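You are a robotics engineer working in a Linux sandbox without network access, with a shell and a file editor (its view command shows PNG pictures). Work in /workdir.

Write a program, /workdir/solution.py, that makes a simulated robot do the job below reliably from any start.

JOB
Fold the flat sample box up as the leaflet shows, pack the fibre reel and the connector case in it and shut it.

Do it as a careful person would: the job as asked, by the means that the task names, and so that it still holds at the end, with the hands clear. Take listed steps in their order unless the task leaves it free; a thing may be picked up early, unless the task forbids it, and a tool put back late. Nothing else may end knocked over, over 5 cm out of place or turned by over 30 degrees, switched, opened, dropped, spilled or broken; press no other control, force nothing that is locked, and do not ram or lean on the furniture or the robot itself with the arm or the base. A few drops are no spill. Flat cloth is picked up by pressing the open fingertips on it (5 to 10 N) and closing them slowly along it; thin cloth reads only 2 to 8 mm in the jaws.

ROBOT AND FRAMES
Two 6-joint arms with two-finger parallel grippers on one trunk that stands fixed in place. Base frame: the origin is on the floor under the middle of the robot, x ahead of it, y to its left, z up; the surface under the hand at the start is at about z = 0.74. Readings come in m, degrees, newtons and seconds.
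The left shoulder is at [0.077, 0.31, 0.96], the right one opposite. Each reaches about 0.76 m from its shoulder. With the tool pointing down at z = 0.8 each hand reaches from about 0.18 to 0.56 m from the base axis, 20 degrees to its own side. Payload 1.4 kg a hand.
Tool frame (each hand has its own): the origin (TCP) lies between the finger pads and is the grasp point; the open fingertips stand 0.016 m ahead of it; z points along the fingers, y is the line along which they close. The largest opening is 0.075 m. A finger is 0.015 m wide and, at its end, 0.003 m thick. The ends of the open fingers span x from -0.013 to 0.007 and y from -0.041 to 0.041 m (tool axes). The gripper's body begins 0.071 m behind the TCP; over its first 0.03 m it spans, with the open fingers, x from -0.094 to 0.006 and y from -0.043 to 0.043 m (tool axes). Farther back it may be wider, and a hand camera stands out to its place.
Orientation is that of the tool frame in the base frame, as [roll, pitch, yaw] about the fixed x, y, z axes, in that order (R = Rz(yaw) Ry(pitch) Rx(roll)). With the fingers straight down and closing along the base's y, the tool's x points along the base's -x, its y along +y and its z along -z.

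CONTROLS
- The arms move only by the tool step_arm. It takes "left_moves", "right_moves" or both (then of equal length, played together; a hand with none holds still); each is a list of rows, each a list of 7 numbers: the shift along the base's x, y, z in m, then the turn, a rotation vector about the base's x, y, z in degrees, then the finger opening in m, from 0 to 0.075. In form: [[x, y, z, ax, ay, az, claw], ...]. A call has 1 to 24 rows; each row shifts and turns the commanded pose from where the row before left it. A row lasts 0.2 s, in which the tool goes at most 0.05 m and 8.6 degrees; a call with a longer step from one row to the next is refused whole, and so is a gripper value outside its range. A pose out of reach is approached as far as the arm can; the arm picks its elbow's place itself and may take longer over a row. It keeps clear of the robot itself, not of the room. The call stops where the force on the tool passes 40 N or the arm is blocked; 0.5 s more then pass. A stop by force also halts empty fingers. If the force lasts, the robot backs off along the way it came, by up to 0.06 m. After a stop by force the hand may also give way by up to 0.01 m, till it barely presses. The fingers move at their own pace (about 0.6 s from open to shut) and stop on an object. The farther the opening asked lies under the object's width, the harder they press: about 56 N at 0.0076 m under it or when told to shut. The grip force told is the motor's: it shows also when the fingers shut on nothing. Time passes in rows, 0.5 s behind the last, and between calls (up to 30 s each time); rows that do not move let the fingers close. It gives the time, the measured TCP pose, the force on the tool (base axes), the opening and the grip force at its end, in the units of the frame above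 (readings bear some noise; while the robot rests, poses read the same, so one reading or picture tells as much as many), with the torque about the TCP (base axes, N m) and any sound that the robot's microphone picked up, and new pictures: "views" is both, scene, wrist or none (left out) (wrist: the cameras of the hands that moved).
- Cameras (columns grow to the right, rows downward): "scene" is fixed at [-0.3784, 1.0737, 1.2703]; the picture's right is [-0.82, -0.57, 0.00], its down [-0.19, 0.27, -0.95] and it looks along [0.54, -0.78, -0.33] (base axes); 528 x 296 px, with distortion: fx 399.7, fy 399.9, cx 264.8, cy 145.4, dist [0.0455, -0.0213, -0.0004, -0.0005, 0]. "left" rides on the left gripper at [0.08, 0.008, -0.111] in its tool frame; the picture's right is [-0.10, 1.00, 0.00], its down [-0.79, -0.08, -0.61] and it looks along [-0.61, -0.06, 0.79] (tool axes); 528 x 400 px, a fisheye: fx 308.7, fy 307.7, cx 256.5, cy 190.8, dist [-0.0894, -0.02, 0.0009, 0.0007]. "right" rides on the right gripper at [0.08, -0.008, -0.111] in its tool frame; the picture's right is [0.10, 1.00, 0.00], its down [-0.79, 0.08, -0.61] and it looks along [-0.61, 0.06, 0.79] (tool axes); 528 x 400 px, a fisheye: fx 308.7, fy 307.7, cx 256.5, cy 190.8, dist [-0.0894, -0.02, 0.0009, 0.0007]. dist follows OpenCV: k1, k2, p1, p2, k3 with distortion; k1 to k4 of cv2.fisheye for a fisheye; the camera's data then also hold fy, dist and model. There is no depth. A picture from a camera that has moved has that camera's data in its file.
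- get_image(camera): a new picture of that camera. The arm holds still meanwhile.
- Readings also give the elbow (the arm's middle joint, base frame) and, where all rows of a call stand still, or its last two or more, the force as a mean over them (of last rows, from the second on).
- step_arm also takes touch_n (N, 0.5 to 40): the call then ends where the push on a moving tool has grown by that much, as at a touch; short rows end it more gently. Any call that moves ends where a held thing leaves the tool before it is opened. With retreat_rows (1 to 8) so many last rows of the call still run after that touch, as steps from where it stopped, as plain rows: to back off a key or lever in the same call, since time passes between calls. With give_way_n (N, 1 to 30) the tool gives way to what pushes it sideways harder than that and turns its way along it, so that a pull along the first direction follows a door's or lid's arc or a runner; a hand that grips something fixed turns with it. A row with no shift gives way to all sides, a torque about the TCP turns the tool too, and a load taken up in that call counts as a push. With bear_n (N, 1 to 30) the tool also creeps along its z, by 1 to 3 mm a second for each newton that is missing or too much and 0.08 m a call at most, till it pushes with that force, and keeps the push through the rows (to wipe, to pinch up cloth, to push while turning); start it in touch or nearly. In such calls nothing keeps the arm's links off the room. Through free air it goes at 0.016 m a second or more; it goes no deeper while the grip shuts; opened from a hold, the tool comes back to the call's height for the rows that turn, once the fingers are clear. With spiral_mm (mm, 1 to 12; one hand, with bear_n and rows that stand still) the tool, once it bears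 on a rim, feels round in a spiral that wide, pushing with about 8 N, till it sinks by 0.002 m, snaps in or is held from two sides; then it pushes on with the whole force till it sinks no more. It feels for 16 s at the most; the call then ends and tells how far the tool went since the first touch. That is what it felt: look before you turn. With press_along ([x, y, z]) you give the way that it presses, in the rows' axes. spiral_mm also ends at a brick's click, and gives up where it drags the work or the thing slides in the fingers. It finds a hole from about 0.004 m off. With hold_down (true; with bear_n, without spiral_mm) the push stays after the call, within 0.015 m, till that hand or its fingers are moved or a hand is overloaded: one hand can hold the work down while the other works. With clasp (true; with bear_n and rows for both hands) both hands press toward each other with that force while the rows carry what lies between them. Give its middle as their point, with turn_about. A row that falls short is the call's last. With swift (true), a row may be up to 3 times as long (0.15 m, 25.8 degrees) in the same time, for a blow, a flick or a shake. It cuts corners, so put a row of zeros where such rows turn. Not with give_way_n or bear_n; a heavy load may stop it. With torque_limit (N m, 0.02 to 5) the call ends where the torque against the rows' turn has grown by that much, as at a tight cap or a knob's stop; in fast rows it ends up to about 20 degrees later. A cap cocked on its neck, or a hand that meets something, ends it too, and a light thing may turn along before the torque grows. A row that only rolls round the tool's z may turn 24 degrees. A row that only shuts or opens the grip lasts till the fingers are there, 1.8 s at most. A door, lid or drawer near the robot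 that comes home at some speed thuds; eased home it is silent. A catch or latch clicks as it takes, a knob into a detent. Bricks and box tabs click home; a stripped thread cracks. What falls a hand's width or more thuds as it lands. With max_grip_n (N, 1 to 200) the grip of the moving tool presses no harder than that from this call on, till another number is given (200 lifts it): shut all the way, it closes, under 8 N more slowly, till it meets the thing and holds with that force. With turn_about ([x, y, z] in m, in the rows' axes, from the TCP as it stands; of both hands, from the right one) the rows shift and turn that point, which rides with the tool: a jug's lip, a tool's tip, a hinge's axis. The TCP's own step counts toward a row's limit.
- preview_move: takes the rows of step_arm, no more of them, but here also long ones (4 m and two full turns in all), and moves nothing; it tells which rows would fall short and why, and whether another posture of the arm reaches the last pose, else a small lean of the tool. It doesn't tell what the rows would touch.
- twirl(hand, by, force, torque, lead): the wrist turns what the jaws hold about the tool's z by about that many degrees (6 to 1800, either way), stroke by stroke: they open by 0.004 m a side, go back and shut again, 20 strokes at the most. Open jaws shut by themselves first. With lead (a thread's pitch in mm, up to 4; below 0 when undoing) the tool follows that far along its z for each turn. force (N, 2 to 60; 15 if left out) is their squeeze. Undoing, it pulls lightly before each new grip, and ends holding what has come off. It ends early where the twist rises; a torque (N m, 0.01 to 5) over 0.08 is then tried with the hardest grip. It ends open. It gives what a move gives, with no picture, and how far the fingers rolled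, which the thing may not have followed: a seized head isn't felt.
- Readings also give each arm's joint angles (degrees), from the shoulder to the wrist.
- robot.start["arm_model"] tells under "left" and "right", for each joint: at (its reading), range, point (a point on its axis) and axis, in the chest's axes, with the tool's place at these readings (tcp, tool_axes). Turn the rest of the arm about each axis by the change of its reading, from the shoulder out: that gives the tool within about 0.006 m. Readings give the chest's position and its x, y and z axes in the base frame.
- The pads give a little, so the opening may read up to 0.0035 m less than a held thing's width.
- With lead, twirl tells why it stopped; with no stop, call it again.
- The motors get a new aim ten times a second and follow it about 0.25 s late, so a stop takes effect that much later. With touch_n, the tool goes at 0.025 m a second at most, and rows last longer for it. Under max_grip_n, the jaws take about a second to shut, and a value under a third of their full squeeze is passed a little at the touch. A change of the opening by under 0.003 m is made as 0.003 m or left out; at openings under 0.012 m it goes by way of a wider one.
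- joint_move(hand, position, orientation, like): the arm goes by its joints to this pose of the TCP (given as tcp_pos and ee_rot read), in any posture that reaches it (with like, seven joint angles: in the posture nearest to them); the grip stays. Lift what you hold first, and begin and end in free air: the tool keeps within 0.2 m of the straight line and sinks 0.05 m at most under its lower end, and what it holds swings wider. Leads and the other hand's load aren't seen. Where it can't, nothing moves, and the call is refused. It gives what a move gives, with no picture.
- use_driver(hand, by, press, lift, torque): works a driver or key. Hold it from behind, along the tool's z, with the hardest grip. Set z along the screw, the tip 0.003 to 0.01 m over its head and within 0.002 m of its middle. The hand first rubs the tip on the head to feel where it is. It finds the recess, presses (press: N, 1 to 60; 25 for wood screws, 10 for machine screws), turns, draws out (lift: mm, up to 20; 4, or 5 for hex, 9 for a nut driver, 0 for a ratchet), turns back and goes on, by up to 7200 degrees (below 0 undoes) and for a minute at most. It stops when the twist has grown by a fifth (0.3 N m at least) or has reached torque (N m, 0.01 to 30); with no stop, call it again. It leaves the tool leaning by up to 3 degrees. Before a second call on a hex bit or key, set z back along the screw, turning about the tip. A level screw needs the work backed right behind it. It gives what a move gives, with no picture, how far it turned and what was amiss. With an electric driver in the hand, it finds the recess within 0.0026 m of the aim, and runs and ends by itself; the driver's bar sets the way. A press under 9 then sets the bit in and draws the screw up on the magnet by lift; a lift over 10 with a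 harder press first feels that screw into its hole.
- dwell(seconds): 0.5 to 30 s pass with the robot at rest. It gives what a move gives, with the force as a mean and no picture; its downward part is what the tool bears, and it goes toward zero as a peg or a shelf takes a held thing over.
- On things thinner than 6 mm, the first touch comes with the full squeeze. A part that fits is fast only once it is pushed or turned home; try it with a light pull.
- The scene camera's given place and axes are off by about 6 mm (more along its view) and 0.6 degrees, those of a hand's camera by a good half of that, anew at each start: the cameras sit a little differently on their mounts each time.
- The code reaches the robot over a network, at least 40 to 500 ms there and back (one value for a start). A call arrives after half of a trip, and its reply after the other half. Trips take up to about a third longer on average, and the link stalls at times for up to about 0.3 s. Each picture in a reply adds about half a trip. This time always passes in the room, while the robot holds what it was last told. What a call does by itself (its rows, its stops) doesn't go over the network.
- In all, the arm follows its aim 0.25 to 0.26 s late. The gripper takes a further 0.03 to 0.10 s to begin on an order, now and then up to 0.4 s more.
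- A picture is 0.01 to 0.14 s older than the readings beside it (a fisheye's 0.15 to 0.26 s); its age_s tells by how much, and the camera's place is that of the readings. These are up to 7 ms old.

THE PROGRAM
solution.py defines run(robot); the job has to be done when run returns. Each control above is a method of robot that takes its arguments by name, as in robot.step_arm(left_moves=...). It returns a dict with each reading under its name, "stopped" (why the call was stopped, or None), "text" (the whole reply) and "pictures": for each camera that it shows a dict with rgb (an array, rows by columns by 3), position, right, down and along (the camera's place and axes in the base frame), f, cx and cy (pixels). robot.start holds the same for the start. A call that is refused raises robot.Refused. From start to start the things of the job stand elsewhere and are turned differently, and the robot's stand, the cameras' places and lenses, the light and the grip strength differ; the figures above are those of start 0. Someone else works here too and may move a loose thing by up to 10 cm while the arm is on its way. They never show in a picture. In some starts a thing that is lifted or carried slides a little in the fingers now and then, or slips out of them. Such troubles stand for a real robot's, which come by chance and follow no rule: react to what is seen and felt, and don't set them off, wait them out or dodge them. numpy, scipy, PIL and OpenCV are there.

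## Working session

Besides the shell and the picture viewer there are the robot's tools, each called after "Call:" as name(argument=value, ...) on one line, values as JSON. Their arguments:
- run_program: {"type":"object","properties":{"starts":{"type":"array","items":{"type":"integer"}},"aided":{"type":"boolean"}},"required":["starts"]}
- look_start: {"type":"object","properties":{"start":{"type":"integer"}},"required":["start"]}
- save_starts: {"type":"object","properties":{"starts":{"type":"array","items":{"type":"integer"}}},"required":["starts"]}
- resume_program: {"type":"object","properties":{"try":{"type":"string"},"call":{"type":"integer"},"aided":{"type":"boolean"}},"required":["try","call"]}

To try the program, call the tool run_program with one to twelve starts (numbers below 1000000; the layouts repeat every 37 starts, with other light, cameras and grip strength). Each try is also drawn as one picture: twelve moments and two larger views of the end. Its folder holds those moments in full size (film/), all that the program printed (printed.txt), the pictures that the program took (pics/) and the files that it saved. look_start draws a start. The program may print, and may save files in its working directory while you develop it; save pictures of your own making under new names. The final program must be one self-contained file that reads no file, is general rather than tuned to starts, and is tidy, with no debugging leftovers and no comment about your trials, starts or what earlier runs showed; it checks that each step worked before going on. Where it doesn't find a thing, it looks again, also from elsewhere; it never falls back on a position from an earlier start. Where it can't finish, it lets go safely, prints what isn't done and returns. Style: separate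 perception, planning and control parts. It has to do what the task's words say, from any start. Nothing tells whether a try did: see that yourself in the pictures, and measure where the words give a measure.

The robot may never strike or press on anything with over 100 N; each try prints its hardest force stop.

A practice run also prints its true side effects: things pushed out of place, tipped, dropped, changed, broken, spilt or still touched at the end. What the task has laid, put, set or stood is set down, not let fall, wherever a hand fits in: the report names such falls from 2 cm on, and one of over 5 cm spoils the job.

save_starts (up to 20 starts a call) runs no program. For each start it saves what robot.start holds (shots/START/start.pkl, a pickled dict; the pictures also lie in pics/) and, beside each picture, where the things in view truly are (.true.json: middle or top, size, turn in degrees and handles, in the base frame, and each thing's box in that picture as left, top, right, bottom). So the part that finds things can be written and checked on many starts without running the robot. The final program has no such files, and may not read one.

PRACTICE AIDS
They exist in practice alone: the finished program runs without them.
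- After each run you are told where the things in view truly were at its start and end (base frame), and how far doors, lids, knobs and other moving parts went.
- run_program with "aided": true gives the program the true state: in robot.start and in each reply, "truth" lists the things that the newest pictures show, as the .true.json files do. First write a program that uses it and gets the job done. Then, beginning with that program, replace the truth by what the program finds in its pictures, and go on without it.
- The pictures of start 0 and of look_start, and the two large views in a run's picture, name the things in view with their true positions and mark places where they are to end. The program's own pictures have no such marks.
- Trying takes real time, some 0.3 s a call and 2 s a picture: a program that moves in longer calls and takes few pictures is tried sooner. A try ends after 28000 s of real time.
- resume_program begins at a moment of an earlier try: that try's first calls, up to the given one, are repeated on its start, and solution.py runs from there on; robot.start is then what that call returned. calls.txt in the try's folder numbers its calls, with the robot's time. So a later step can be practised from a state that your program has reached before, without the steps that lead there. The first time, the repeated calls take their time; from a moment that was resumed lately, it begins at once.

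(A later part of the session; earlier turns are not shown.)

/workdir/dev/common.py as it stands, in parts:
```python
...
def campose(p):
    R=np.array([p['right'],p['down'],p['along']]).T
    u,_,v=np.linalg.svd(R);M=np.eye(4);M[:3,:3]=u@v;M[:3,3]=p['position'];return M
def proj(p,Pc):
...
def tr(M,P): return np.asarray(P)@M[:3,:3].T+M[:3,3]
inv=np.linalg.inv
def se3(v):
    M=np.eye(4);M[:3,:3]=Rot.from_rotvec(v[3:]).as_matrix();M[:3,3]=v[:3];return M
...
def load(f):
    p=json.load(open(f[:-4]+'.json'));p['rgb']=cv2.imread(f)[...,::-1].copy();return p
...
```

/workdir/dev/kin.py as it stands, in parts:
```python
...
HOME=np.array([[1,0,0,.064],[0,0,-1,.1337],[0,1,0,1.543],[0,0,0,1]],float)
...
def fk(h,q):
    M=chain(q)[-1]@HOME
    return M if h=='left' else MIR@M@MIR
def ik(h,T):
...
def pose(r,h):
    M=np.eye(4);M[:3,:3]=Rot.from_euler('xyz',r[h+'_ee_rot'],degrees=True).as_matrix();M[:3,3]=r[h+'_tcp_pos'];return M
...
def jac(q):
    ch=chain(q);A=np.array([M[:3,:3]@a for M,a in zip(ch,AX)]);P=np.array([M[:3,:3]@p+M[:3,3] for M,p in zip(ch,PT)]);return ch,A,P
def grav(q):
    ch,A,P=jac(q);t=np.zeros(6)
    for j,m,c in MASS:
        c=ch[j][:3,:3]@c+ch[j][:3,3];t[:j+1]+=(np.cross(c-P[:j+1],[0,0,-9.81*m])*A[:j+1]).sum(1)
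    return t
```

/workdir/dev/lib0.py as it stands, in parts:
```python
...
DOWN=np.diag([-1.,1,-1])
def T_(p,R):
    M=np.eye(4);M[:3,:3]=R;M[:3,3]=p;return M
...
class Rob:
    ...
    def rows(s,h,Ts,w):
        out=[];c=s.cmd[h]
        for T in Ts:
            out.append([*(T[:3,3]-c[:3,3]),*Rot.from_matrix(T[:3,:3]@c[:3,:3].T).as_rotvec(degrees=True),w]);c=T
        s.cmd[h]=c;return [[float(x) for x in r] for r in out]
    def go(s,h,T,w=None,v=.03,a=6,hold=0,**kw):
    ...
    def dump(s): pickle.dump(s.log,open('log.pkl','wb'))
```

```bash
cd /workdir
cat > solution.py <<'E'
import sys; sys.path.insert(0,'/workdir/dev')
from lib0 import *
def run(robot):
    R=Rob(robot);rng=np.random.default_rng(1);t0=time.time();out=[]
    for k,(pl,pr) in enumerate([([.33,.15,.85],[.33,-.15,.85]),([.45,.12,.83],[.22,-.3,.9])]):
        R.go('left',T_(pl,DOWN));R.go('right',T_(pr,DOWN))
        q0={h:ik(h,R.cmd[h]) for h in R.cmd};q={h:q0[h].copy() for h in q0}
        for i in range(50):
            n=[1,3,6][i%3];mv={}
            for h in q:
                d=np.radians(rng.uniform(-1,1,6)*[1.5,3,3,3,3,3]) if i%4==0 else None
                if d is not None: tgt=q0[h]+d;R.__dict__['dir'+h]=np.sign(tgt-q[h])
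                else: tgt=q[h]+R.__dict__['dir'+h]*np.radians(rng.choice([.15,.3,.6]))
                mv[h+'_moves']=R.rows(h,[fk(h,q[h]+(tgt-q[h])*t/n) for t in range(1,n+1)],.075);q[h]=tgt
            r=robot.step_arm(**mv);R.r=r;out.append((k,n,dict(q),r))
    print('wall',time.time()-t0)
    pickle.dump(out,open('servo.pkl','wb'))
    R.go('right',T_([.3,-.33,.8],DOWN),w=0.004)
    for kw in ({'touch_n':3},{}):
        r=R.go('right',T_([.3,-.33,.72],DOWN),v=.005,**kw);print(r['text'][r['text'].find('right_tcp'):][:300],r['stopped'])
        r=robot.step_arm(right_moves=[[0,0,0,0,0,0,.004]]*3);print(r['right_tcp_pos'],r['right_force'])
        r=robot.step_arm(right_moves=[[0,0,.02,0,0,0,.004]]*4);print(r['right_tcp_pos'],r['right_force'])
        R.cmd['right']=pose(r,'right')
    print([k for k in r], r['text'][-300:])
E
```

```text
(no output)
```

Call:
run_program(starts=[1])

```text
start 1: the program crashed; ended at 36 s after 27 calls; force stops 0; side effects: none; picture: runs/005_start1/film.png
truly, at the start (base frame, m): flat sample box middle [0.434, 0.067, 0.741], turned -3.0 degrees; fibre reel middle [0.481, -0.137, 0.753], turned -35.0 degrees; flat sample box inside top [0.435, 0.068, 0.743], turned -3.0 degrees; connector case middle [0.465, -0.249, 0.752], turned 51.0 degrees; flat sample box left side middle [0.326, 0.072, 0.741], turned to 0.0 degrees (shut 90.0, open 0.0); flat sample box left back ear middle [0.332, 0.17, 0.741], turned to 0.0 degrees (shut 90.0, open 0.0); flat sample box back wall middle [0.44, 0.165, 0.741], turned to -0.0 degrees (shut 90.0, open 0.0); flat sample box left front ear middle [0.321, -0.028, 0.741], turned to -0.0 degrees (shut 90.0, open 0.0); flat sample box left lid wing middle [0.347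, 0.266, 0.741], turned to 0.0 degrees (shut 90.0, open 0.0); flat sample box front wall middle [0.429, -0.032, 0.741], turned to -0.0 degrees (shut 90.0, open 0.0); flat sample box lid middle [0.445, 0.258, 0.741], turned to 0.0 degrees (shut 90.0, open 0.0); flat sample box wall top middle [0.428, -0.056, 0.741], turned to -0.0 degrees (shut 90.0, open 0.0); flat sample box inner wall middle [0.427, -0.081, 0.741], turned to 0.0 degrees (shut 90.0, open 0.0); flat sample box right side middle [0.542, 0.061, 0.741], turned to 0.0 degrees (shut 90.0, open 0.0); flat sample box right back ear middle [0.547, 0.158, 0.741], turned to 0.0 degrees (shut 90.0, open 0.0); flat sample box lid flap middle [0.449, 0.346, 0.741], turned to 0.0 degrees (shut 90.0, open 0.0)
truly, at the end (base frame, m): flat sample box middle [0.434, 0.067, 0.741], turned -3.0 degrees; fibre reel middle [0.481, -0.137, 0.753], turned -35.0 degrees; flat sample box inside top [0.435, 0.068, 0.743], turned -3.0 degrees; connector case middle [0.465, -0.249, 0.752], turned 51.0 degrees; flat sample box left back ear middle [0.332, 0.17, 0.741], turned to 0.0 degrees (shut 90.0, open 0.0); flat sample box left lid wing middle [0.347, 0.266, 0.741], turned to 0.0 degrees (shut 90.0, open 0.0); flat sample box left side middle [0.326, 0.072, 0.741], turned to 0.0 degrees (shut 90.0, open 0.0); flat sample box back wall middle [0.44, 0.165, 0.741], turned to -0.0 degrees (shut 90.0, open 0.0); flat sample box inner wall middle [0.427, -0.081, 0.741], turned to 0.0 degrees (shut 90.0, open 0.0); flat sample box left front ear middle [0.321, -0.028, 0.741], turned to -0.0 degrees (shut 90.0, open 0.0); flat sample box wall top middle [0.428, -0.056, 0.741], turned to -0.0 degrees (shut 90.0, open 0.0);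 flat sample box lid middle [0.445, 0.258, 0.741], turned to 0.0 degrees (shut 90.0, open 0.0); flat sample box front wall middle [0.429, -0.032, 0.741], turned to -0.0 degrees (shut 90.0, open 0.0); flat sample box lid flap middle [0.449, 0.346, 0.741], turned to 0.0 degrees (shut 90.0, open 0.0); flat sample box right back ear middle [0.547, 0.158, 0.741], turned to 0.0 degrees (shut 90.0, open 0.0); flat sample box right lid wing middle [0.543, 0.255, 0.741], turned to 0.0 degrees (shut 90.0, open 0.0)
truly, parts that move: flat sample box left side turns from 90 (shut) to 0 (open) degrees: 0 at the start, 0 to 0 on the way, 0 at the end; flat sample box left back ear turns from 90 (shut) to 0 (open) degrees: 0 at the start, 0 to 0 on the way, 0 at the end; flat sample box back wall turns from 90 (shut) to 0 (open) degrees: -0 at the start, -0 to -0 on the way, -0 at the end; flat sample box left front ear turns from 90 (shut) to 0 (open) degrees: -0 at the start, -0 to -0 on the way, -0 at the end; flat sample box left lid wing turns from 90 (shut) to 0 (open) degrees: 0 at the start, 0 to 0 on the way, 0 at the end; flat sample box front wall turns from 90 (shut) to 0 (open) degrees: -0 at the start, -0 to -0 on the way, -0 at the end; flat sample box lid turns from 90 (shut) to 0 (open) degrees: 0 at the start, 0 to 0 on the way, 0 at the end; flat sample box wall top turns from 90 (shut) to 0 (open) degrees: -0 at the start, -0 to -0 on the way, -0 at the end
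Traceback (most recent call last):
  File "solution.py", line 15, in run
    r=robot.step_arm(**mv);R.r=r;out.append((k,n,dict(q),r))
Refused: row 1 steps farther than a row can; nothing moved
```

```bash
cd /workdir; sed -i 's/n=\[1,3,6\]\[i%3\];/n=[1,3,6][i%3]+(2 if i%4==0 else 0);/' solution.py
```

```text
(no output)
```

Call:
resume_program(try="005_start1", call=1, aided=true)

```text
start 1: the program ran to its end; ended at 164 s after 112 calls; force stops 0; side effects: none; picture: runs/006_start1/film.png
truly, at the start (base frame, m): flat sample box middle [0.434, 0.067, 0.741], turned -3.0 degrees; fibre reel middle [0.481, -0.137, 0.753], turned -35.0 degrees; flat sample box inside top [0.435, 0.068, 0.743], turned -3.0 degrees; connector case middle [0.465, -0.249, 0.752], turned 51.0 degrees; flat sample box left side middle [0.326, 0.072, 0.741], turned to 0.0 degrees (shut 90.0, open 0.0); flat sample box left back ear middle [0.332, 0.17, 0.741], turned to 0.0 degrees (shut 90.0, open 0.0); flat sample box back wall middle [0.44, 0.165, 0.741], turned to -0.0 degrees (shut 90.0, open 0.0); flat sample box left front ear middle [0.321, -0.028, 0.741], turned to -0.0 degrees (shut 90.0, open 0.0); flat sample box left lid wing middle [0.347, 0.266, 0.741], turned to 0.0 degrees (shut 90.0, open 0.0); flat sample box front wall middle [0.429, -0.032, 0.741], turned to -0.0 degrees (shut 90.0, open 0.0); flat sample box lid middle [0.445, 0.258, 0.741], turned to 0.0 degrees (shut 90.0, open 0.0); flat sample box wall top middle [0.428, -0.056, 0.741], turned to -0.0 degrees (shut 90.0, open 0.0); flat sample box inner wall middle [0.427, -0.081, 0.741], turned to 0.0 degrees (shut 90.0, open 0.0); flat sample box right side middle [0.542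, 0.061, 0.741], turned to 0.0 degrees (shut 90.0, open 0.0); flat sample box right back ear middle [0.547, 0.158, 0.741], turned to 0.0 degrees (shut 90.0, open 0.0); flat sample box lid flap middle [0.449, 0.346, 0.741], turned to 0.0 degrees (shut 90.0, open 0.0)
truly, at the end (base frame, m): flat sample box middle [0.434, 0.067, 0.741], turned -3.0 degrees; fibre reel middle [0.481, -0.137, 0.753], turned -35.0 degrees; flat sample box inside top [0.435, 0.068, 0.743], turned -3.0 degrees; connector case middle [0.465, -0.249, 0.752], turned 51.0 degrees; flat sample box back wall middle [0.44, 0.165, 0.741], turned to -0.0 degrees (shut 90.0, open 0.0); flat sample box right back ear middle [0.547, 0.158, 0.741], turned to 0.0 degrees (shut 90.0, open 0.0); flat sample box right side middle [0.542, 0.061, 0.741], turned to 0.0 degrees (shut 90.0, open 0.0); flat sample box lid middle [0.445, 0.258, 0.741], turned to 0.0 degrees (shut 90.0, open 0.0); flat sample box right lid wing middle [0.543, 0.255, 0.741], turned to 0.0 degrees (shut 90.0, open 0.0); flat sample box left back ear middle [0.332, 0.17, 0.741], turned to 0.0 degrees (shut 90.0, open 0.0); flat sample box left side middle [0.326, 0.072, 0.741], turned to 0.0 degrees (shut 90.0, open 0.0); flat sample box front wall middle [0.429, -0.032, 0.741], turned to -0.0 degrees (shut 90.0, open 0.0); flat sample box left lid wing middle [0.347, 0.266, 0.741], turned to 0.0 degrees (shut 90.0, open 0.0); flat sample box right front ear middle [0.537, -0.039, 0.741], turned to -0.0 degrees (shut 90.0, open 0.0); flat sample box wall top middle [0.428, -0.056, 0.741], turned to -0.0 degrees (shut 90.0, open 0.0); flat sample box lid flap middle [0.449, 0.346, 0.741], turned to 0.0 degrees (shut 90.0, open 0.0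)
truly, parts that move: flat sample box left side turns from 90 (shut) to 0 (open) degrees: 0 at the start, 0 to 0 on the way, 0 at the end; flat sample box left back ear turns from 90 (shut) to 0 (open) degrees: 0 at the start, 0 to 0 on the way, 0 at the end; flat sample box back wall turns from 90 (shut) to 0 (open) degrees: -0 at the start, -0 to -0 on the way, -0 at the end; flat sample box left front ear turns from 90 (shut) to 0 (open) degrees: -0 at the start, -0 to -0 on the way, -0 at the end; flat sample box left lid wing turns from 90 (shut) to 0 (open) degrees: 0 at the start, 0 to 0 on the way, 0 at the end; flat sample box front wall turns from 90 (shut) to 0 (open) degrees: -0 at the start, -0 to -0 on the way, -0 at the end; flat sample box lid turns from 90 (shut) to 0 (open) degrees: 0 at the start, 0 to 0 on the way, 0 at the end; flat sample box wall top turns from 90 (shut) to 0 (open) degrees: -0 at the start, -0 to -0 on the way, -0 at the end
wall 111.40129399299622
STOP stopped in row 6 (right hand): the force on the tool changed by as much as was asked; the commanded pose now lies on the row's line, as far along as the tool got
right_tcp_pos: [0.3212, -0.3276, 0.7929]
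right_ee_rot: [-178.4, 3.8, -179.2]
right_force: [0.2, -0.3, -2.3]
right_moment: [-0.05, -0.03, -0.03]
right_width: 0.0044
right_grip_force: 0.1
right_joint angles: [-4.4, 19.2, 0.0, 128.1, 28.7, 91.2, -5.3]
right_elbow: [0.167, -0.308, 1.2091]
right joints a stopped in row 6 (right hand): the force on the tool changed by as much as was asked; the commanded pose now lies on the row's line, as far along as the tool got
[0.3206, -0.3278, 0.7929] [0.5, -0.1, -1.3]
[0.322, -0.3277, 0.8682] [0.0, 0.8, -2.5]
right_tcp_pos: [0.3076, -0.3308, 0.7529]
right_ee_rot: [-179.3, 1.2, -180.0]
right_force: [-3.3, 2.5, 24.3]
right_moment: [-0.05, -0.09, -0.06]
right_width: 0.0044
right_grip_force: 0.1
right_joint angles: [-5.7, 26.4, 0.0, 130.7, 21.6, 90.6, -5.7]
right_elbow: [0.1971, -0.3138, 1.196]
right joints  None
[0.3076, -0.3308, 0.7528] [-2.9, 2.5, 24.6]
[0.3004, -0.3307, 0.8011] [-0.1, 1.2, -2.1]
['stopped', 'text', 'time_s', 'left_tcp_pos', 'left_ee_rot', 'left_force', 'left_moment', 'left_width', 'left_grip_force', 'left_joint angles', 'left_elbow', 'right_tcp_pos', 'right_ee_rot', 'right_force', 'right_moment', 'right_width', 'right_grip_force', 'right_joint angles', 'right_elbow', "right joints allow a turn about the tool's z of", 'chest position', 'chest axes', 'truth', 'pictures']  0.0044
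right_grip_force: 0.1
right_joint angles: [-5.9, 17.5, 0.0, 128.7, 33.6, 90.4, -5.7]
right_elbow: [0.1589, -0.3101, 1.2117]
right joints allow a turn about the tool's z of: [130.0, -120.0]
chest position: [-0.0001, 0.0001, 0.96]
chest axes: [[1.0, 0.0, 0.0], [0.0, 1.0, 0.0], [0.0, 0.0, 1.0]]
```

```bash
cd /workdir/dev; python3 -c "
from lib0 import *
np.set_printoptions(precision=2)
O=pickle.load(open('../runs/006_start1/servo.pkl','rb'))
h='right'
pq=pc=None
for k,n,q,r in O[:22]+O[50:62]:
    qr=ik(h,pose(r,h))
    if pq is not None: print(n,np.degrees(q[h]-pc).round(1),np.degrees(qr-pq).round(1),np.degrees(q[h]-qr).round(1),r[h+'_force'])
    pq=qr;pc=q[h]
for h in('left','right'):
  for k in(0,1):
    E=np.array([np.degrees(q[h]-ik(h,pose(r,h))) for kk,n,q,r in O if kk==k]);print(h,k,np.percentile(E,5,0),np.percentile(E,95,0),grav([q for kk,n,q,r in O if kk==k][0][h]))
"

```

```text
3 [ 0.2 -0.2  0.2 -0.1  0.2  0.2] [ 0.2 -0.1  0.  -0.6  0.5  0.3] [ 0.4  1.  -1.2 -0.2  0.6  0.5] [-3.2, -3.2, -0.1]
6 [ 0.6 -0.6  0.6 -0.6  0.6  0.6] [ 0.5  0.1 -0.2 -0.1  0.4  0.1] [ 0.4  0.3 -0.4 -0.7  0.7  1. ] [-3.2, -3.1, 0.4]
1 [ 0.2 -0.2  0.2 -0.1  0.2  0.2] [ 0.4 -0.  -0.1 -0.1  0.3  0.4] [ 0.2  0.1 -0.1 -0.8  0.5  0.8] [0.2, -0.9, -0.2]
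5 [-2.5  1.4  1.7  6.5 -1.1 -0.9] [-1.7  0.3  1.   4.7 -0.2 -0.2] [-0.7  1.2  0.6  1.  -0.3  0. ] [0.0, 0.5, 2.9]
6 [-0.2  0.2  0.2  0.1 -0.2 -0.2] [-0.3  0.1  0.4  0.4 -0.1  0. ] [-0.6  1.3  0.3  0.8 -0.4 -0.1] [-1.4, 0.6, 2.1]
1 [-0.2  0.2  0.2  0.1 -0.2 -0.2] [-0.1 -0.   0.1  0.   0.   0. ] [-0.6  1.5  0.3  0.9 -0.6 -0.3] [-0.5, 0.5, 1.5]
3 [-0.6  0.6  0.6  0.6 -0.6 -0.6] [-0.7  0.6  0.8  0.4 -0.6 -0.1] [-0.5  1.5  0.1  1.1 -0.5 -0.8] [-0.5, 1.3, 2.1]
8 [ 0.2 -0.6 -4.  -6.3  0.4  2.8] [-0.   0.2 -2.6 -4.6  0.2  1.2] [-0.3  0.6 -1.3 -0.6 -0.3  0.7] [-3.6, -1.3, -0.3]
1 [ 0.3 -0.3 -0.3 -0.3  0.3  0.3] [ 0.1  0.  -0.5 -0.3  0.1  0.3] [-0.1  0.3 -1.1 -0.6 -0.1  0.7] [-2.8, -1.4, -1.5]
3 [ 0.2 -0.2 -0.2 -0.1  0.2  0.2] [ 0.1 -0.1 -0.1 -0.5  0.   0.4] [-0.1  0.2 -1.2 -0.2  0.   0.5] [-1.7, -0.5, -0.4]
6 [ 0.6 -0.6 -0.6 -0.6  0.6  0.6] [ 0.1  0.1 -0.6 -0.3  0.1 -0.1] [ 0.5 -0.4 -1.2 -0.5  0.5  1.1] [-1.5, -2.0, -3.3]
3 [ 1.2 -1.   3.1  1.8 -4.4 -1. ] [ 1.3 -0.1  1.4  0.5 -2.8  0.1] [ 0.4 -1.2  0.4  0.8 -1.1 -0. ] [6.9, 2.9, -0.9]
3 [ 0.6 -0.6  0.6  0.6 -0.6 -0.6] [ 0.5 -0.6  1.   0.1 -0.8 -0.1] [ 0.5 -1.2  0.   1.3 -0.9 -0.6] [6.4, 2.7, -0.5]
6 [ 0.6 -0.6  0.6  0.6 -0.6 -0.6] [ 0.5 -0.8  0.5  1.  -0.8 -0.1] [ 0.5 -1.1  0.2  0.9 -0.7 -1. ] [5.9, 1.9, -1.4]
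1 [ 0.3 -0.3  0.3  0.3 -0.3 -0.3] [ 0.4  0.  -0.   0.8 -0.2 -0.4] [ 0.4 -1.4  0.5  0.4 -0.8 -1. ] [4.3, 1.3, -2.5]
5 [-3.2  4.2 -1.5  3.1  1.9 -0.7] [-2.5  1.2  0.2  2.4  0.3 -1.1] [-0.3  1.6 -1.2  1.1  0.8 -0.7] [-5.4, -1.6, 0.9]
6 [-0.6  0.6 -0.6  0.6  0.6 -0.6] [-0.4  0.7 -0.3  0.7  0.7 -0.5] [-0.5  1.4 -1.5  1.   0.7 -0.7] [-6.6, -1.7, 0.2]
1 [-0.3  0.3 -0.3  0.3  0.3 -0.3] [-0.4  0.4 -0.4  0.3  0.2 -0.4] [-0.4  1.3 -1.4  1.   0.7 -0.6] [-6.5, -1.8, 0.0]
3 [-0.3  0.3 -0.3  0.3  0.3 -0.3] [-0.3  0.2 -0.5  0.5  0.6 -0.1] [-0.4  1.4 -1.3  0.8  0.5 -0.8] [-6.6, -1.9, 0.0]
8 [ 1.3 -0.4 -2.4 -2.  -1.7  3.3] [ 0.5  0.3 -2.4 -0.5 -0.5  1.7] [ 0.4  0.7 -1.2 -0.7 -0.7  0.8] [-4.3, -2.8, -0.4]
1 [ 0.2 -0.2 -0.2 -0.1 -0.2  0.2] [ 0.1  0.  -0.4 -0.2 -0.3  0.2] [ 0.4  0.5 -0.9 -0.7 -0.6  0.7] [-3.7, -3.1, -0.6]
3 [-25.8 -36.2  27.6   8.6   3.4 -25.5] [-25.2 -35.1  26.5   7.1   2.9 -25.8] [-0.2 -0.5  0.2  0.8 -0.1  1. ] [1.9, 0.7, -0.5]
3 [-0.6  0.6 -0.6  0.6  0.6  0.6] [-0.3  0.   0.   0.8  0.2  0.8] [-0.4  0.  -0.5  0.6  0.3  0.9] [-1.2, 1.1, -2.2]
6 [-0.3  0.3 -0.3  0.3  0.3  0.3] [-0.2  0.  -0.   0.1  0.1  0.5] [-0.5  0.3 -0.7  0.8  0.5  0.7] [-2.7, 0.4, -0.8]
1 [-0.1  0.2 -0.1  0.2  0.2  0.1] [-0.  -0.  -0.1  0.3  0.1  0.3] [-0.6  0.5 -0.8  0.7  0.6  0.6] [-1.8, 1.4, -1.8]
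5 [ 2.  -0.8 -1.1 -4.7 -0.6 -2.8] [ 0.6  0.  -0.9 -3.1 -0.1 -1.3] [ 0.7 -0.3 -1.  -0.9  0.  -1. ] [-2.4, -2.0, -2.6]
6 [ 0.1 -0.2 -0.1 -0.1 -0.2 -0.2] [ 0.4 -0.  -0.2 -0.4  0.  -0.3] [ 0.5 -0.4 -1.  -0.6 -0.1 -0.8] [-2.5, -1.8, -2.8]
1 [ 0.6 -0.6 -0.6 -0.6 -0.6 -0.6] [ 0.5 -0.3 -0.4 -0.5 -0.1 -0.6] [ 0.5 -0.7 -1.1 -0.8 -0.6 -0.8] [0.4, -1.9, -3.6]
3 [ 0.2 -0.2 -0.1 -0.1 -0.2 -0.2] [ 0.2  0.1 -0.2 -0.5 -0.  -0.1] [ 0.5 -0.9 -1.1 -0.4 -0.8 -0.9] [0.0, -0.9, -2.7]
8 [-2.  -1.6  3.9  2.5  2.6  3.2] [-0.8 -1.7  2.   1.4  1.3  1.6] [-0.7 -0.8  0.9  0.6  0.5  0.7] [4.5, 0.8, 1.5]
1 [-0.6 -0.6  0.6  0.6  0.6  0.6] [-0.4 -0.7  0.7  0.6  0.6  0.8] [-0.9 -0.7  0.8  0.6  0.5  0.5] [5.7, 2.1, 1.0]
3 [-0.6 -0.6  0.6  0.6  0.6  0.6] [-1.  -0.2  0.3  0.4  0.6  0.4] [-0.5 -1.1  1.1  0.8  0.6  0.7] [4.5, -0.4, 0.6]
6 [-0.6 -0.6  0.6  0.6  0.6  0.6] [-0.3 -0.1  0.2  0.3  0.1 -0.1] [-0.9 -1.6  1.5  1.1  1.1  1.3] [4.2, 1.4, 0.0]
left 0 [-0.03 -2.24 -2.12  0.97 -1.44  0.13] [1.05 0.8  0.29 2.92 0.4  1.75] [ 0.    8.42  4.7  -0.09  0.01 -0.  ]
left 1 [-0.1  -2.48 -2.48  0.82 -1.36  0.1 ] [0.92 1.24 0.14 2.92 0.5  1.79] [ 0.   11.74  5.36  0.11  0.   -0.  ]
right 0 [-0.56 -1.62 -1.38 -0.7  -0.92 -0.99] [0.58 1.45 0.78 1.07 0.78 1.06] [ 0.    8.18  4.91  0.09 -0.01  0.  ]
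right 1 [-1.83 -1.6  -0.96 -0.53 -1.62 -0.94] [0.46 0.53 2.73 2.93 0.79 1.61] [ 0.    3.29  5.06 -0.04 -0.01 -0.  ]
```

```bash
cd /workdir/dev; cat >> kin.py <<'E'
def torque(h,q,F,M):
    F=np.array(F,float);M=np.array(M,float)
    if h=='right':F=F*[1,-1,1];M=M*[-1,1,-1]
    ch,A,P=jac(q);p=(ch[-1]@HOME)[:3,3]
    return (np.cross(A,p-P)*F).sum(1)+A@M
E
python3 -c "
from lib0 import *
np.set_printoptions(precision=2)
O=pickle.load(open('../runs/006_start1/servo.pkl','rb'))
for h,k in(('right',0),('left',0),('left',1),('right',1)):
    E=[];Tq=[]
    for kk,n,q,r in O:
        if kk!=k: continue
        qr=ik(h,pose(r,h));E.append(q[h]-qr);Tq.append(torque(h,qr,r[h+'_force'],r[h+'_moment']))
    E=np.array(E);Tq=np.array(Tq);o=[]
    for j in range(6):
        a=np.polyfit(E[:,j],Tq[:,j],1);o.append([a[0],a[1],np.std(np.polyval(a,E[:,j])-Tq[:,j])])
    print(h,k,*np.array(o).T)
D=pickle.load(open('cal.pkl','rb'))
for k,rows in D.items():
    rows=[r for r in rows if r['qc'] is not None]
    E=np.array([r['qc']-r['q'] for r in rows]);Tq=np.array([torque(k[1],r['q'],r['F'],r['Mo']) for r in rows]);o=[]
    for j in range(6):
        a=np.polyfit(E[:,j],Tq[:,j],1);o.append([a[0],a[1],np.std(np.polyval(a,E[:,j])-Tq[:,j])])
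    print(k,*np.array(o).T)
for kk,n,q,r in O[50:]:
    if 'short' in r['text'] or r['stopped']: print(r['stopped'],r['text'][:300]);break
"

```

```text
right 0 [ -39.51   10.82 -106.93  -30.98   -7.23   -8.24] [ 0.02  0.02 -0.51  0.06  0.04 -0.01] [0.17 0.59 0.76 1.14 0.18 0.09]
left 0 [-29.51  -5.67 -81.46  31.73 -11.39  -4.87] [ 0.29  0.04 -1.17 -1.06 -0.13  0.09] [0.17 0.76 0.79 0.95 0.16 0.1 ]
left 1 [-29.     3.52 -92.35  44.45  -3.6   -8.95] [ 0.24  0.29 -1.69 -1.41 -0.04  0.14] [0.24 1.09 1.16 1.46 0.14 0.13]
right 1 [-13.07   4.55 -44.33 -21.77  -0.17  -4.59] [-0.23  0.11  0.88  0.5   0.07 -0.01] [0.23 0.48 0.95 0.71 0.23 0.07]
(1, 'left') [ -42.28   27.39 -101.73   56.66   -2.03   -9.65] [ 0.03  0.04 -0.1   0.25 -0.05 -0.07] [0.52 0.47 1.14 1.25 0.15 0.19]
(1, 'right') [-43.26  15.52 -86.65  44.18   0.05  -6.23] [ 0.08  0.38  0.64  0.24  0.06 -0.03] [0.62 0.72 1.37 1.24 0.18 0.17]
(2, 'left') [-16.81   7.03 -82.     2.77  -2.47  -1.62] [-0.22 -0.07 -0.19 -0.33  0.02 -0.1 ] [0.45 0.53 1.19 1.2  0.21 0.14]
(2, 'right') [-42.35  24.08 -79.19  65.87  -2.37  -6.75] [ 0.59  0.37  0.66  0.94 -0.02  0.04] [0.58 0.79 1.17 1.26 0.23 0.16]
(18, 'left') [-25.58  19.02 -84.23  51.16   1.15  -2.13] [-0.14  0.07 -1.15 -0.52 -0.01  0.02] [0.47 0.56 0.92 1.07 0.19 0.16]
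(18, 'right') [ 1.73 -0.63  0.78 -0.35 -0.23  0.06] [ 0.07  0.33  0.81  0.56  0.01 -0.09] [1.01 0.8  1.62 1.11 0.51 0.16]
None time_s: 121.2
left_tcp_pos: [0.4673, 0.133, 0.8422]
left_ee_rot: [-179.2, 3.5, -178.4]
left_force: [-8.8, 3.6, -0.5]
left_moment: [0.06, 0.01, -0.04]
left_width: 0.0749
left_grip_force: 0.1
left_joint angles: [20.4, 48.7, 0.0, 66.4, 61.4, 90.6, 21.9]
left_elbow: [0.2651, 0.224, 1.134]
right_tcp_pos:
```

```bash
cd /workdir/dev; python3 -c "
from lib0 import *
O=pickle.load(open('../runs/006_start1/servo.pkl','rb'))
for i,(kk,n,q,r) in enumerate(O):
    if 'short' in r['text']: print(i,[l for l in r['text'].split('\n') if 'short' in l],[k for k in r if 'short' in k or 'note' in k])
for s in(1,2,18):
  L=pickle.load(open(f'../runs/004_start{s}/log.pkl','rb'))
  for i,e in enumerate(L):
    r=e['r']
    if 'short' in r['text']: print(s,i,[l[:330] for l in r['text'].split('\n') if 'short' in l])
" | cut -c1-420 | head -14
```

```text
80 ["right hand out of reach, approached as far as the arm can: row 1 (row 1: the arm would meet the robot's body; short by 0.003 m and 1.0 degrees)"] []
18 45 ['right hand out of reach, approached as far as the arm can: row 9 (row 9: joint 4 at its end (1 is at the shoulder); short by 0.004 m and 3.0 degrees)']
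18 48 ['right hand out of reach, approached as far as the arm can: row 5 (row 5: joint 6 at its end (1 is at the shoulder); short by 0.024 m and 6.0 degrees)']
18 49 ['right hand out of reach, approached as far as the arm can: row 17 (row 17: joint 4 at its end (1 is at the shoulder); short by 0.005 m and 3.0 degrees)']
18 52 ["right hand out of reach, approached as far as the arm can: row 1 (row 1: the arm would meet the robot's body; short by 0.003 m and 2.0 degrees)"]
18 53 ['right hand out of reach, approached as far as the arm can: row 2 (row 2: joint 3, 6 at its end (1 is at the shoulder); short by 0.018 m and 1.0 degrees)']
18 55 ["right hand out of reach, approached as far as the arm can: row 7 (row 7: the arm would meet the robot's body; short by 0.014 m and 3.0 degrees)"]
```

```bash
cd /workdir/dev; cat > fing.py <<'E'
from lib0 import *
from scipy.ndimage import map_coordinates as mc
np.set_printoptions(precision=2)
V0=np.array([(7,22,-48),(6.5,7.5,-12),(6.5,3,15),(6.5,0,16),(-4,0,16),(-21,0,-6),(-36,0,-26)],float)/1000
TS=[np.linspace(.15,.85,8),np.linspace(.15,.9,8),np.array([.35,.5,.65]),np.linspace(.3,.8,3),np.linspace(.15,.9,8),np.linspace(.1,.9,5)]
def pts(V,w):
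    P=[];T=[]
    for sg in(1,-1):
        U=(V+[0,w/2,0])*[1,sg,1]
        for i,ts in enumerate(TS):
            for t in ts:P.append(U[i]+(U[i+1]-U[i])*t);T.append((U[i+1]-U[i])*sg)
    return np.array(P),np.array(T)
def measure(p,M,V,w,rg):
    v=cv2.GaussianBlur(p['rgb'].astype(np.float32).mean(-1),(0,0),.5);P,T=pts(V,w)
    uv=proj(p,tr(M,P));t=proj(p,tr(M,P+T*.01))-uv;t/=np.linalg.norm(t,axis=1)[:,None];n=t[:,::-1]*[-1,1]
    s=np.arange(-rg-1,rg+1.01,.125);q=uv[:,None]+n[:,None]*s[None,:,None];a=mc(v,[q[...,1],q[...,0]],order=1)
    g=a[:,16:]-a[:,:-16];i=g.argmax(1);ok=(g.max(1)>20)&(i>0)&(i<g.shape[1]-1)
    wt=np.clip(g-g.max(1,keepdims=True)*.7,0,None)*(abs(np.arange(g.shape[1])-i[:,None])<14);d=(wt*s[8:-8]).sum(1)/(wt.sum(1)+1e-9)
    return uv+n*d[:,None],n,ok
def fit(p,M0,V,w,x=None):
    x=np.zeros(6) if x is None else x
    for rg in(22,8,3):
        U,n,ok=measure(p,inv(se3(x)@M0),V,w,rg);P=pts(V,w)[0]
        c=M0[:3,3]
        f=lambda x:np.r_[(((proj(p,tr(inv(se3(x)@M0),P))-U)*n).sum(1)*ok)/(rg/10),(tr(se3(x),c)-c)/.005,x[3:]/.007]
        x=least_squares(f,x,loss='soft_l1',x_scale=.001).x
    return x,U,n,ok,f(x)[:-6]*.3
S=[]
for s in range(37):
    d=pickle.load(open(f'../shots/{s}/start.pkl','rb'))
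    for h in('left','right'): p=d['pictures'][h];S.append((p,inv(pose(d,h))@campose(p),h))
for h in('left','right'):print(h,np.mean([M for p,M,k in S if k==h],0).round(4).tolist(),np.std([M for p,M,k in S if k==h],0).max())
V=V0.copy()
for it in range(5):
    F=[fit(p,M,V,.075) for p,M,h in S];X=np.array([f[0] for f in F]);mean=se3(X.mean(0)*[1,0,1,0,1,0])
    def g(v):
        W=v.reshape(-1,3);P=pts(W,.075)[0]
        return np.r_[np.concatenate([((proj(p,tr(inv(inv(mean)@se3(x)@M),P))-U)*n).sum(1)*ok for (p,M,h),(x,U,n,ok,_) in zip(S,F)]),(W-V0).ravel()/.001,W[3:,1]/.0002]
    V=least_squares(g,V.ravel(),loss='soft_l1',f_scale=.3,x_scale=.001).x.reshape(-1,3)
    print(X.mean(0)*1000,X.std(0)*1000,np.mean([f[3].mean() for f in F]),np.percentile([np.median(abs(f[4][f[3]])) for f in F],[50,90,100]))
print((V*1000).round(2).tolist())
print([(np.round((tr(se3(F[i][0]),S[i][1][:3,3])-S[i][1][:3,3])*1000,1),F[i][0][3:]*1000) for i in(2,3,4,5,36,37)])
E
python3 fing.py
```

```text
left [[-0.0973, -0.787, -0.6092, 0.0805], [0.9953, -0.0769, -0.0597, 0.0079], [0.0001, -0.6121, 0.7908, -0.111], [0.0, 0.0, 0.0, 1.0]] 0.0011291701304861732
right [[0.0975, -0.787, -0.6092, 0.0804], [0.9952, 0.0774, 0.0593, -0.0078], [0.0004, -0.6121, 0.7908, -0.1117], [0.0, 0.0, 0.0, 1.0]] 0.001131647182986569
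[ 0.14  0.85  0.76 -3.04  5.36 -1.39] [2.68 2.26 3.58 4.19 4.33 4.29] 0.9986486486486488 [0.17 0.2  0.26]
[ 0.03  0.85  0.04 -3.03  1.11 -1.44] [2.69 2.25 3.59 3.84 4.32 3.57] 0.9982625482625482 [0.08 0.1  0.11]
[ 0.    0.85 -0.   -3.   -0.03 -1.41] [2.69 2.25 3.59 3.76 4.31 3.46] 0.9990347490347491 [0.07 0.09 0.1 ]
[-0.    0.85  0.   -3.01 -0.04 -1.44] [2.7  2.25 3.59 3.74 4.31 3.48] 0.9988416988416988 [0.07 0.09 0.13]
[-0.    0.85  0.   -3.01 -0.01 -1.44] [2.7  2.25 3.59 3.72 4.31 3.45] 0.9990347490347491 [0.07 0.08 0.13]
[[7.08, 21.64, -48.11], [6.76, 7.28, -12.74], [6.71, 2.47, 14.7], [5.95, 0.01, 14.46], [-4.3, -0.05, 14.42], [-17.4, -0.04, -0.38], [-36.35, 1.17, -22.04]]
[(array([-4.8, -1.3, -4.2]), array([-1.59, -4.97,  3.32])), (array([10.4, -0. , -6.4]), array([-7.03,  0.27, -2.73])), (array([-3.6,  1.5,  4.2]), array([-4.86, -4.31,  0.22])), (array([0.4, 0.3, 4.1]), array([-7.78,  0.98, -3.84])), (array([ 1.2, -0.7,  0.2]), array([-6.82, -2.77, -2.44])), (array([ 1.7,  4.1, -3.5]), array([ 0.94, -5.71, -3.07]))]
```

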